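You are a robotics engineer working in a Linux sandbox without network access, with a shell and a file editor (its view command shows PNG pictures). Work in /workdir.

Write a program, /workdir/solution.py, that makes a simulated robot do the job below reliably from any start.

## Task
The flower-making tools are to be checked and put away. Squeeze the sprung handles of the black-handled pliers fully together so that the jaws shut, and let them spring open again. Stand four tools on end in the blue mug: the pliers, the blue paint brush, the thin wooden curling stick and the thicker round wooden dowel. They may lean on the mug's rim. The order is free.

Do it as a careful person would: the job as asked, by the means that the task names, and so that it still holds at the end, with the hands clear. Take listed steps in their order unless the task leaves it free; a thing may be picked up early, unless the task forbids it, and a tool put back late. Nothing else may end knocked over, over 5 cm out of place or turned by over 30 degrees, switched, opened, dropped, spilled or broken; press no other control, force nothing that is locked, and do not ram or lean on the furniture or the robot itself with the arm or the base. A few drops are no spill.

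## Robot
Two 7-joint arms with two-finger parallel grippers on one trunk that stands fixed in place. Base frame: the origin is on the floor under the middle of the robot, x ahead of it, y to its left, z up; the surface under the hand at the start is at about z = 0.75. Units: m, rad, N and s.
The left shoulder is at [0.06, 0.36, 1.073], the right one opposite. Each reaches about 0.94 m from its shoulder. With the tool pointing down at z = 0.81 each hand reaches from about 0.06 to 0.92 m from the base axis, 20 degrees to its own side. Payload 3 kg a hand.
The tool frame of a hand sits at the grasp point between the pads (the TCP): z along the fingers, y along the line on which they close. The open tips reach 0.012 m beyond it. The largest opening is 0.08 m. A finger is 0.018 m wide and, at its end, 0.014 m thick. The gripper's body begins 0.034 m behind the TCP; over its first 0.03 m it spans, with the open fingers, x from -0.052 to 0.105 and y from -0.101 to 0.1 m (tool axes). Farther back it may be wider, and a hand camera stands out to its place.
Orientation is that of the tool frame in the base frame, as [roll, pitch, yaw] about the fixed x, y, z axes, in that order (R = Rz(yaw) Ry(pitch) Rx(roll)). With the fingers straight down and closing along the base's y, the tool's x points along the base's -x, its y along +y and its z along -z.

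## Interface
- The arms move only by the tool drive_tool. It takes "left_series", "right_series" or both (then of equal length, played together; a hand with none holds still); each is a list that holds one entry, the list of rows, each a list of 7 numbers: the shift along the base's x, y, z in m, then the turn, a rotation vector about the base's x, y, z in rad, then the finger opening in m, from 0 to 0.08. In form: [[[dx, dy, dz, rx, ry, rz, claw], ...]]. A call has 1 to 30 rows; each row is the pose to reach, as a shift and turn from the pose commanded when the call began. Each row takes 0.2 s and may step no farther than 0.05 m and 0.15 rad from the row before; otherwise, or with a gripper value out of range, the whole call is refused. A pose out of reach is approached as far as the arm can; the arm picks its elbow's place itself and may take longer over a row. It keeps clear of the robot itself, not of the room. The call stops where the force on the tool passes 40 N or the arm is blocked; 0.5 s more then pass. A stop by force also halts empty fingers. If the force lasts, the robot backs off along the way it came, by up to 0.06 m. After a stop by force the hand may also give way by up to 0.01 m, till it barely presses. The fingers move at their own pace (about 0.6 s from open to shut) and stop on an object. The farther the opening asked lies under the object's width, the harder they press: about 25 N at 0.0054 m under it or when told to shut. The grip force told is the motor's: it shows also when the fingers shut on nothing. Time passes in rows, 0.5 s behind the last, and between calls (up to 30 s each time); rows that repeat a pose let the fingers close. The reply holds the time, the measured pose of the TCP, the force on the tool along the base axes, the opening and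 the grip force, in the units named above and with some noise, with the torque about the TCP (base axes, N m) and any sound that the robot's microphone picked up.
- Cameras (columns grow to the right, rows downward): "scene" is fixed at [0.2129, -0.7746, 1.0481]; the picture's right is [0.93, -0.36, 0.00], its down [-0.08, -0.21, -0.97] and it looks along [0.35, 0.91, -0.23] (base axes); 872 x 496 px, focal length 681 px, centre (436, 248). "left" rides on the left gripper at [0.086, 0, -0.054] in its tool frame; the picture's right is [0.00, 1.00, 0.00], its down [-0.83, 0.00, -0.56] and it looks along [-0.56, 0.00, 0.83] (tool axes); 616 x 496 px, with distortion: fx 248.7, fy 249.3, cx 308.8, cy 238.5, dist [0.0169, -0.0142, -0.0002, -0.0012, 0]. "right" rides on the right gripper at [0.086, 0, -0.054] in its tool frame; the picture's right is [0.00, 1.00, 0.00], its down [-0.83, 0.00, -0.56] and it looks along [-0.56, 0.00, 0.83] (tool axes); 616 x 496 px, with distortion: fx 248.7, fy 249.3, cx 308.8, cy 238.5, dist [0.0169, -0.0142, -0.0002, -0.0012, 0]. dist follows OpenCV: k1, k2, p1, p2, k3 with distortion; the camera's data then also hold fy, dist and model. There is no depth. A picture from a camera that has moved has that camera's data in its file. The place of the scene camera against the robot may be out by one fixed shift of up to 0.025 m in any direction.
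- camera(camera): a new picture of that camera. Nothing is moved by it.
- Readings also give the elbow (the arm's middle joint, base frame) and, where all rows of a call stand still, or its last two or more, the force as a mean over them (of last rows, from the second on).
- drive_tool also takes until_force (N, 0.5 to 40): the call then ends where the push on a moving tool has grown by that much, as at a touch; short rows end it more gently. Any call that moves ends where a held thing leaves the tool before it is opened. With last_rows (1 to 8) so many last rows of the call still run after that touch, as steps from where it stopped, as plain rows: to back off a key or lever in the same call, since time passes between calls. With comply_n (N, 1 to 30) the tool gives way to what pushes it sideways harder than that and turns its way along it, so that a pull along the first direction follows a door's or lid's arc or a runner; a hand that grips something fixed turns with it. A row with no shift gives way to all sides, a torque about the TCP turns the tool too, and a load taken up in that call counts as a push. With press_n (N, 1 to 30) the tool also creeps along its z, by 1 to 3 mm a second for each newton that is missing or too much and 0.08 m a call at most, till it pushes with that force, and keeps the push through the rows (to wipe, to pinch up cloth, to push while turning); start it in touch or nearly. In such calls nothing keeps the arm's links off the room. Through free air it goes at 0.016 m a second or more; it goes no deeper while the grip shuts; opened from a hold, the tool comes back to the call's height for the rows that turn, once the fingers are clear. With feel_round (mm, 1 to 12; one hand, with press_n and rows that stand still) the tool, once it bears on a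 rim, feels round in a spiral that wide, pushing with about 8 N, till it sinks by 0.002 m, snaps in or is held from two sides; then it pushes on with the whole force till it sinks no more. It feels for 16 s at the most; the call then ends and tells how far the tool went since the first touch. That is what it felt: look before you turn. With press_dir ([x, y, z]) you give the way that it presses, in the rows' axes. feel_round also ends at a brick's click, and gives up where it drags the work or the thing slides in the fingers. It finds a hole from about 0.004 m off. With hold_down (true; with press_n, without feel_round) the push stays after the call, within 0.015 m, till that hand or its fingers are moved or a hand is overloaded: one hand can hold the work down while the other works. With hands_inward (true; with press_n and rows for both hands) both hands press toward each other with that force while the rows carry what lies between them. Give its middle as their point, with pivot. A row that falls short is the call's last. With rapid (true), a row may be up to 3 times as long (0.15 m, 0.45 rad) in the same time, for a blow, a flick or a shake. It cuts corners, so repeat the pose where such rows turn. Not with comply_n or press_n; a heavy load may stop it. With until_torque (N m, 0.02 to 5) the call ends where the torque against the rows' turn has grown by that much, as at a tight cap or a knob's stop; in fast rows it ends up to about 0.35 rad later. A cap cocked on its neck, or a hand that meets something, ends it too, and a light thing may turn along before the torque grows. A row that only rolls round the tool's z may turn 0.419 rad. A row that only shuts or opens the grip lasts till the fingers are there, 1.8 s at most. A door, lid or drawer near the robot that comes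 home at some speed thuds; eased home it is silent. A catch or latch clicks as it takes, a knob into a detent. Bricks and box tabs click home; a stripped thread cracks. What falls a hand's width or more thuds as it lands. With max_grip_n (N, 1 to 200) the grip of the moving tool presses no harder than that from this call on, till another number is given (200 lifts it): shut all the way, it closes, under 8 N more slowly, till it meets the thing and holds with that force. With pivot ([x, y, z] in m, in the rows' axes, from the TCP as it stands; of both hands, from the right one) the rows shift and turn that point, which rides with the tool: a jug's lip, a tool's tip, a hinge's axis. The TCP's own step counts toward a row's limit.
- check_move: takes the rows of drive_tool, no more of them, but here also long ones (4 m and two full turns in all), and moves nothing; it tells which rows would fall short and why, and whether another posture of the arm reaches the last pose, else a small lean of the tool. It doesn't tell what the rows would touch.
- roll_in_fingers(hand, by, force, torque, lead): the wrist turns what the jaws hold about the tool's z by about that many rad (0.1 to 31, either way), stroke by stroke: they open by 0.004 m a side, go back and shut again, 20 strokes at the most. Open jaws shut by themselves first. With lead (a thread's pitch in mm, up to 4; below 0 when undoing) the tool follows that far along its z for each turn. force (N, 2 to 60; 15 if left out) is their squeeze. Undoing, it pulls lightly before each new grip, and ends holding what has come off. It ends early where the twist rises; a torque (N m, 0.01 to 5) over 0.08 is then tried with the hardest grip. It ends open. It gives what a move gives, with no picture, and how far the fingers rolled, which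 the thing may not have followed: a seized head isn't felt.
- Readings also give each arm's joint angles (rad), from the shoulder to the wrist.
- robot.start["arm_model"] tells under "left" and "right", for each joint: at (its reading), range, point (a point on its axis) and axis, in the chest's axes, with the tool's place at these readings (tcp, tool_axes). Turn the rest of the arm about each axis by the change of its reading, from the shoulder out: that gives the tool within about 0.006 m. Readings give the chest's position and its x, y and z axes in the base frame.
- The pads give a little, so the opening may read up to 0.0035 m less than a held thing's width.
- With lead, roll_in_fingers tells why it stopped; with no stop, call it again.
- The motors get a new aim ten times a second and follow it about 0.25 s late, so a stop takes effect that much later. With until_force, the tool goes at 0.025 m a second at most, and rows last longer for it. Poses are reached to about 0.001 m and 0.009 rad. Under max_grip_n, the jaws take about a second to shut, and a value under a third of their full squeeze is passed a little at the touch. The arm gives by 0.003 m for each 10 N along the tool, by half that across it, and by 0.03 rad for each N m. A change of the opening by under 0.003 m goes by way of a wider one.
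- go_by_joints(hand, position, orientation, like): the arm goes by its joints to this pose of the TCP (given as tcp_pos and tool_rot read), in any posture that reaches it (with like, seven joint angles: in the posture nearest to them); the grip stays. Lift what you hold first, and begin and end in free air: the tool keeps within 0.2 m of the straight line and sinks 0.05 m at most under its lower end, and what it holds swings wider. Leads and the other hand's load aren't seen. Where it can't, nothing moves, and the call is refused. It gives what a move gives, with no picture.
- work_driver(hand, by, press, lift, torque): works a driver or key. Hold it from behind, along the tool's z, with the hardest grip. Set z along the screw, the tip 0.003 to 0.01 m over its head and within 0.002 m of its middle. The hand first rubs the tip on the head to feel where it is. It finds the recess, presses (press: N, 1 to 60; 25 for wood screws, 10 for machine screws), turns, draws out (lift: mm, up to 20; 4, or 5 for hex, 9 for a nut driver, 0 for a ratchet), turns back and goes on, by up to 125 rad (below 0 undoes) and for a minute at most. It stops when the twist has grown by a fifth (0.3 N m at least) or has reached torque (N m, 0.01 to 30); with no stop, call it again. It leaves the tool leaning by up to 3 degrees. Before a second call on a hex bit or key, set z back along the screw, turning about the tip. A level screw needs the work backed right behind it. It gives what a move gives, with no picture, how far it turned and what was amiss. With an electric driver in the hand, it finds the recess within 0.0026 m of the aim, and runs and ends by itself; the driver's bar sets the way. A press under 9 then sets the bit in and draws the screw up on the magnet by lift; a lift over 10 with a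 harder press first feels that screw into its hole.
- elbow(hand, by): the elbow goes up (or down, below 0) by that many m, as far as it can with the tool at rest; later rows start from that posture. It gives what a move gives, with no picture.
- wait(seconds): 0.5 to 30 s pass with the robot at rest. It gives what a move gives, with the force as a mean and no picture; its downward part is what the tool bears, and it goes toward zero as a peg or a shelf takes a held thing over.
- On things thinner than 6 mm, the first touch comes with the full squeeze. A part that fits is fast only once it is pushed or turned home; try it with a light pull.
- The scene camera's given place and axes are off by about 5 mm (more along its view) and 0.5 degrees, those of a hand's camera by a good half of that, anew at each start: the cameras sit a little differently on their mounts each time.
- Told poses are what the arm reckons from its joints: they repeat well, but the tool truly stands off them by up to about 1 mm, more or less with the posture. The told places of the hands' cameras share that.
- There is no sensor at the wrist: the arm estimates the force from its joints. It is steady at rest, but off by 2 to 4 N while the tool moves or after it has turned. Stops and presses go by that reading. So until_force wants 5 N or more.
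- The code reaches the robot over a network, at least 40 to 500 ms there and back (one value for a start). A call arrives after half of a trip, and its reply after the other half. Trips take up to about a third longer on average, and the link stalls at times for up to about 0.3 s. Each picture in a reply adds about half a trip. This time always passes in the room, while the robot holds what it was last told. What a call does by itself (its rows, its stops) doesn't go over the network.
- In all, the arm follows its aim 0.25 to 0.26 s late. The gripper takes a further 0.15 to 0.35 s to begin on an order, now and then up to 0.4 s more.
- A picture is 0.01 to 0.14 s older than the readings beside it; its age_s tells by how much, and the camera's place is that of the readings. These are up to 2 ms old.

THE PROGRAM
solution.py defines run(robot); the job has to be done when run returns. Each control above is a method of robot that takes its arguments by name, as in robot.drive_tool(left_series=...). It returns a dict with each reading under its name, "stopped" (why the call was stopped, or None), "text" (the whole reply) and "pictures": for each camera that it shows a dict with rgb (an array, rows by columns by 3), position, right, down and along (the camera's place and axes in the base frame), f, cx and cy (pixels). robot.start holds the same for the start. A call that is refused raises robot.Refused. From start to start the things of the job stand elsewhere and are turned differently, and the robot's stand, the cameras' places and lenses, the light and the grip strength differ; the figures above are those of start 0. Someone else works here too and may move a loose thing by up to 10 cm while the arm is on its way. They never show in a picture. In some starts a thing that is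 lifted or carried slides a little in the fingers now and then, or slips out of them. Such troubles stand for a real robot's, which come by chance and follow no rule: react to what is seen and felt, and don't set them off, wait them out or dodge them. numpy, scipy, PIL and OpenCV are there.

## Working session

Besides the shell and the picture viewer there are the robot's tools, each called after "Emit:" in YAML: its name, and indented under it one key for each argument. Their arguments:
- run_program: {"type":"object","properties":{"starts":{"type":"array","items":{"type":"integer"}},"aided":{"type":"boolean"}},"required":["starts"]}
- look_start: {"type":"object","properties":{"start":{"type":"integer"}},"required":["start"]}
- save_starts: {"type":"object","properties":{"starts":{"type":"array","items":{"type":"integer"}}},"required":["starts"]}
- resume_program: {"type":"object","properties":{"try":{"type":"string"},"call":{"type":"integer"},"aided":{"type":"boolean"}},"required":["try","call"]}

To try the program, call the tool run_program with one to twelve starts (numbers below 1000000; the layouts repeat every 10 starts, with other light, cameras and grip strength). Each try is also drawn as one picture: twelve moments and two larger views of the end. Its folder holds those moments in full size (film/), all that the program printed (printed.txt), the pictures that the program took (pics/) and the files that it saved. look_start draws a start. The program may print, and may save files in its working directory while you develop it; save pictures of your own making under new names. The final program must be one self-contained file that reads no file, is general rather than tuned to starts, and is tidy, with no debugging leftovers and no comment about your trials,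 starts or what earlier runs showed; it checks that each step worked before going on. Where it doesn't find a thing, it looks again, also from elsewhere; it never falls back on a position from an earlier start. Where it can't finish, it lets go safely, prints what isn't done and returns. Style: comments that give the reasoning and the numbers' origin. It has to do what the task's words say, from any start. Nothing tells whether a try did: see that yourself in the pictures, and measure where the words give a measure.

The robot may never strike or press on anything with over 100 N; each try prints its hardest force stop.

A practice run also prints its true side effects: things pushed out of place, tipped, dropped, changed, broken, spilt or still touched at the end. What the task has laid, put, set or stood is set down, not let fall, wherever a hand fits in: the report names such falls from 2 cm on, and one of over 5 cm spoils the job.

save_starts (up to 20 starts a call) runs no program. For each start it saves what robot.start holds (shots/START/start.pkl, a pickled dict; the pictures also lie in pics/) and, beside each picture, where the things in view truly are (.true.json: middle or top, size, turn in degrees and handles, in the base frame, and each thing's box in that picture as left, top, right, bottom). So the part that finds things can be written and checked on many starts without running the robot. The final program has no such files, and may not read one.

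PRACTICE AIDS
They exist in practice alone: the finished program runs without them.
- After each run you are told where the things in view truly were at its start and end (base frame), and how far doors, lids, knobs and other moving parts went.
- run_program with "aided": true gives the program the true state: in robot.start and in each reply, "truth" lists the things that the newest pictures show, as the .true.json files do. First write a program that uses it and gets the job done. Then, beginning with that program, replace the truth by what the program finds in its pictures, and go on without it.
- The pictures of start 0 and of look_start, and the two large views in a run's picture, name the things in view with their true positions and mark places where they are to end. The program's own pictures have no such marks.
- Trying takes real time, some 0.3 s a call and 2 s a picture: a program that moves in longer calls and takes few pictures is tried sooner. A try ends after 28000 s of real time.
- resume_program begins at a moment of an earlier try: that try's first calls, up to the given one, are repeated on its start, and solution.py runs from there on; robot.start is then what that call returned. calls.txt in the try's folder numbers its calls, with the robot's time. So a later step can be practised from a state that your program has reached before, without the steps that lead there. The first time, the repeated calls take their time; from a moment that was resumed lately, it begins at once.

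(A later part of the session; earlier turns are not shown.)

View /workdir/pics/ends_038.png

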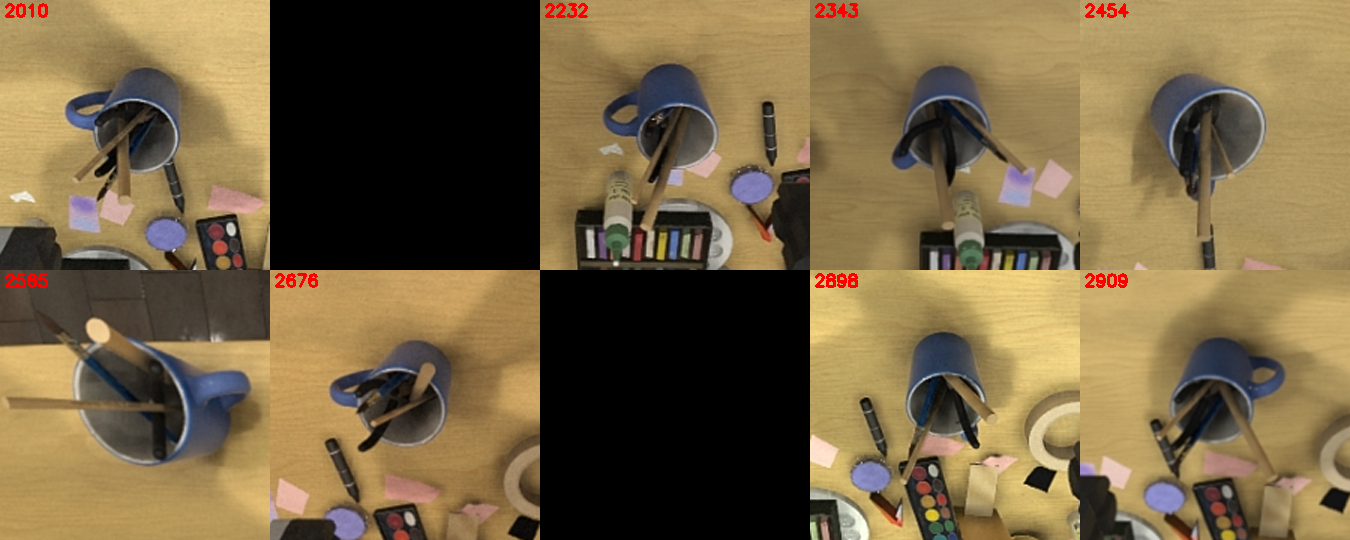

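View /workdir/runs/038_start2787/film.png

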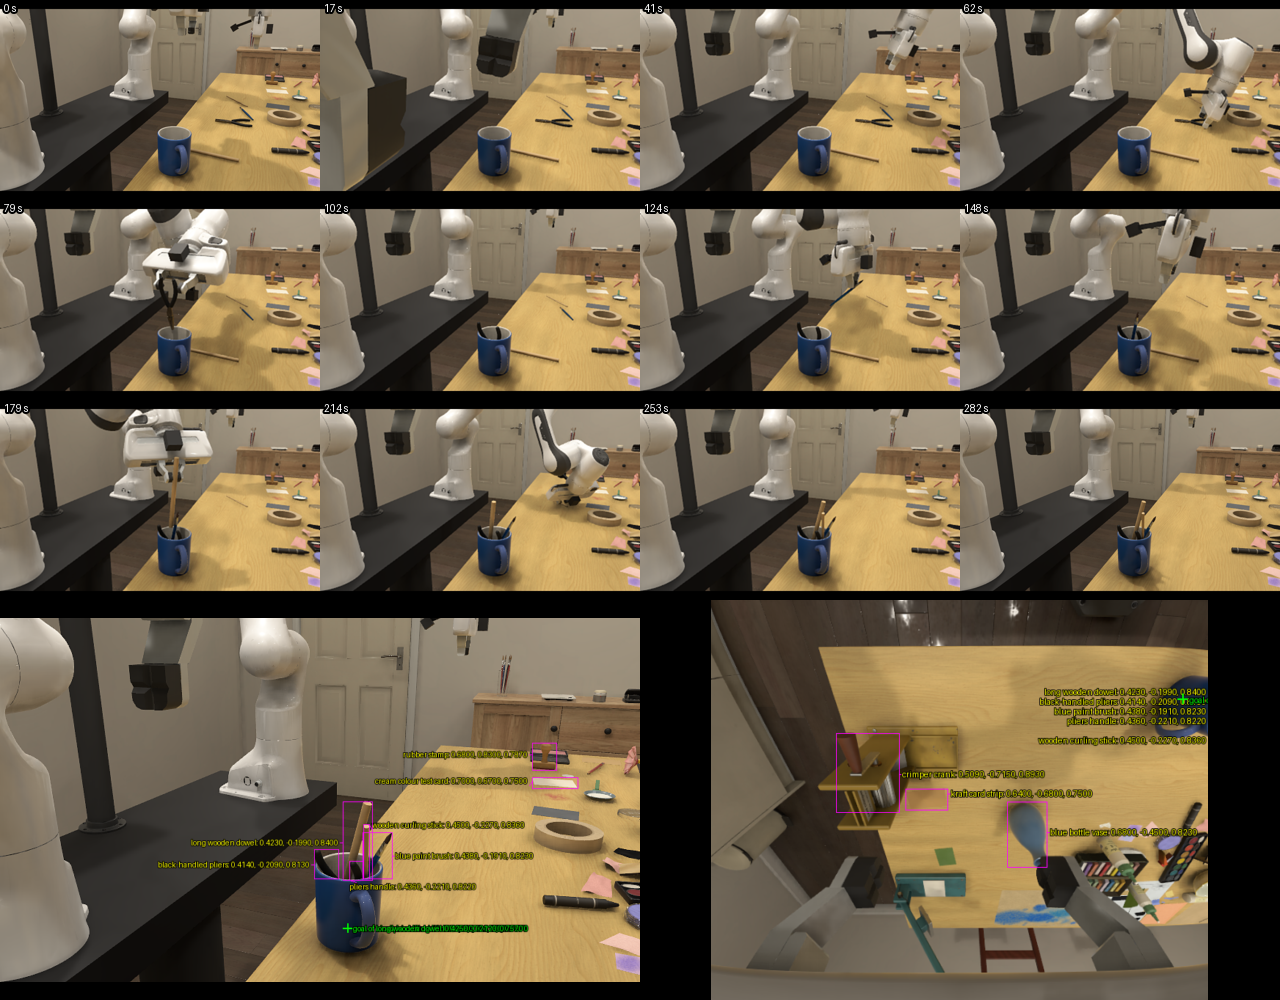

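View /workdir/runs/038_start2121/film.png

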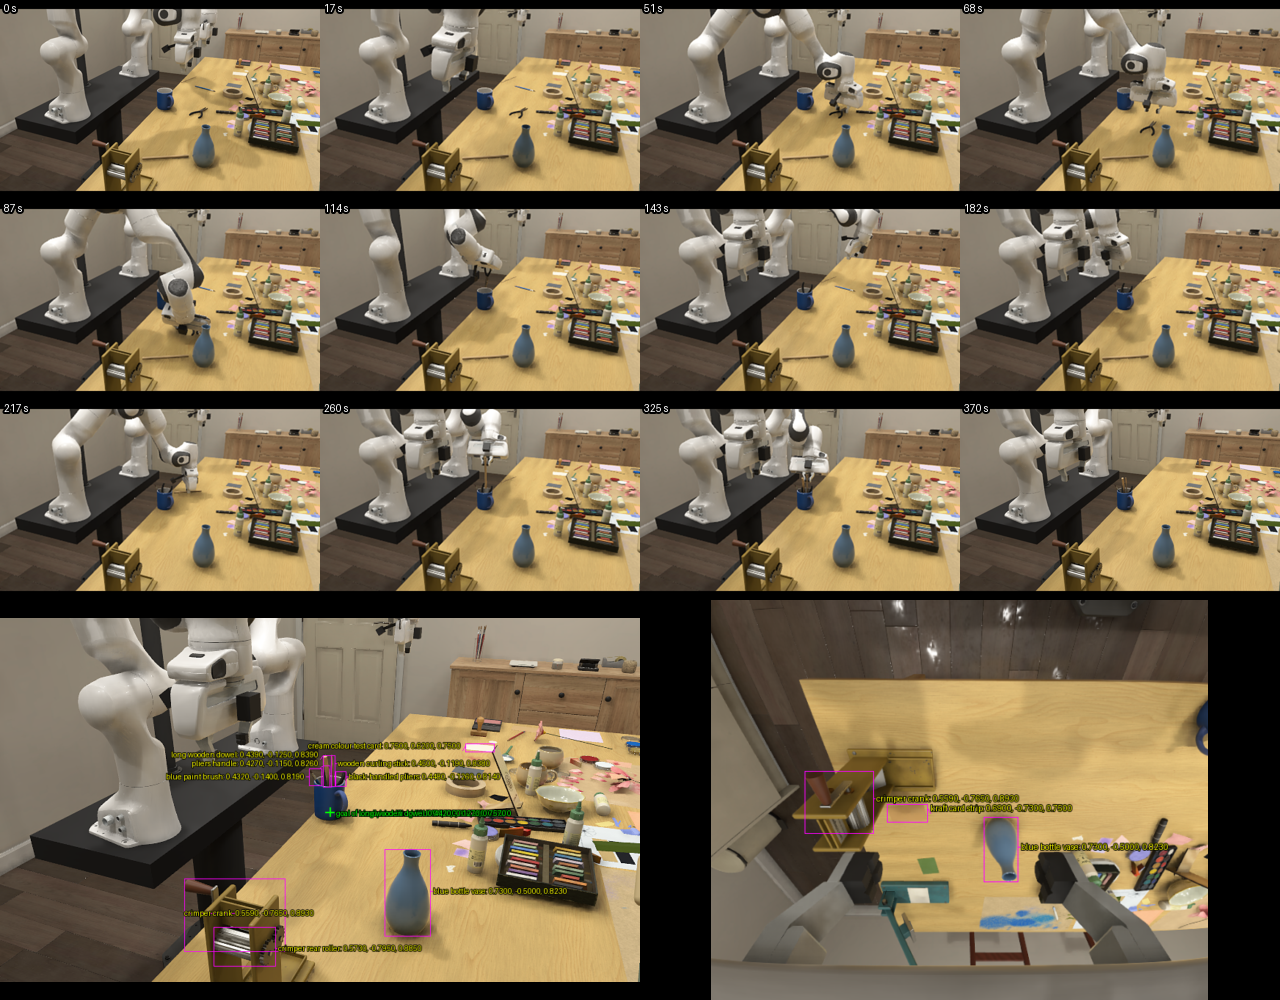

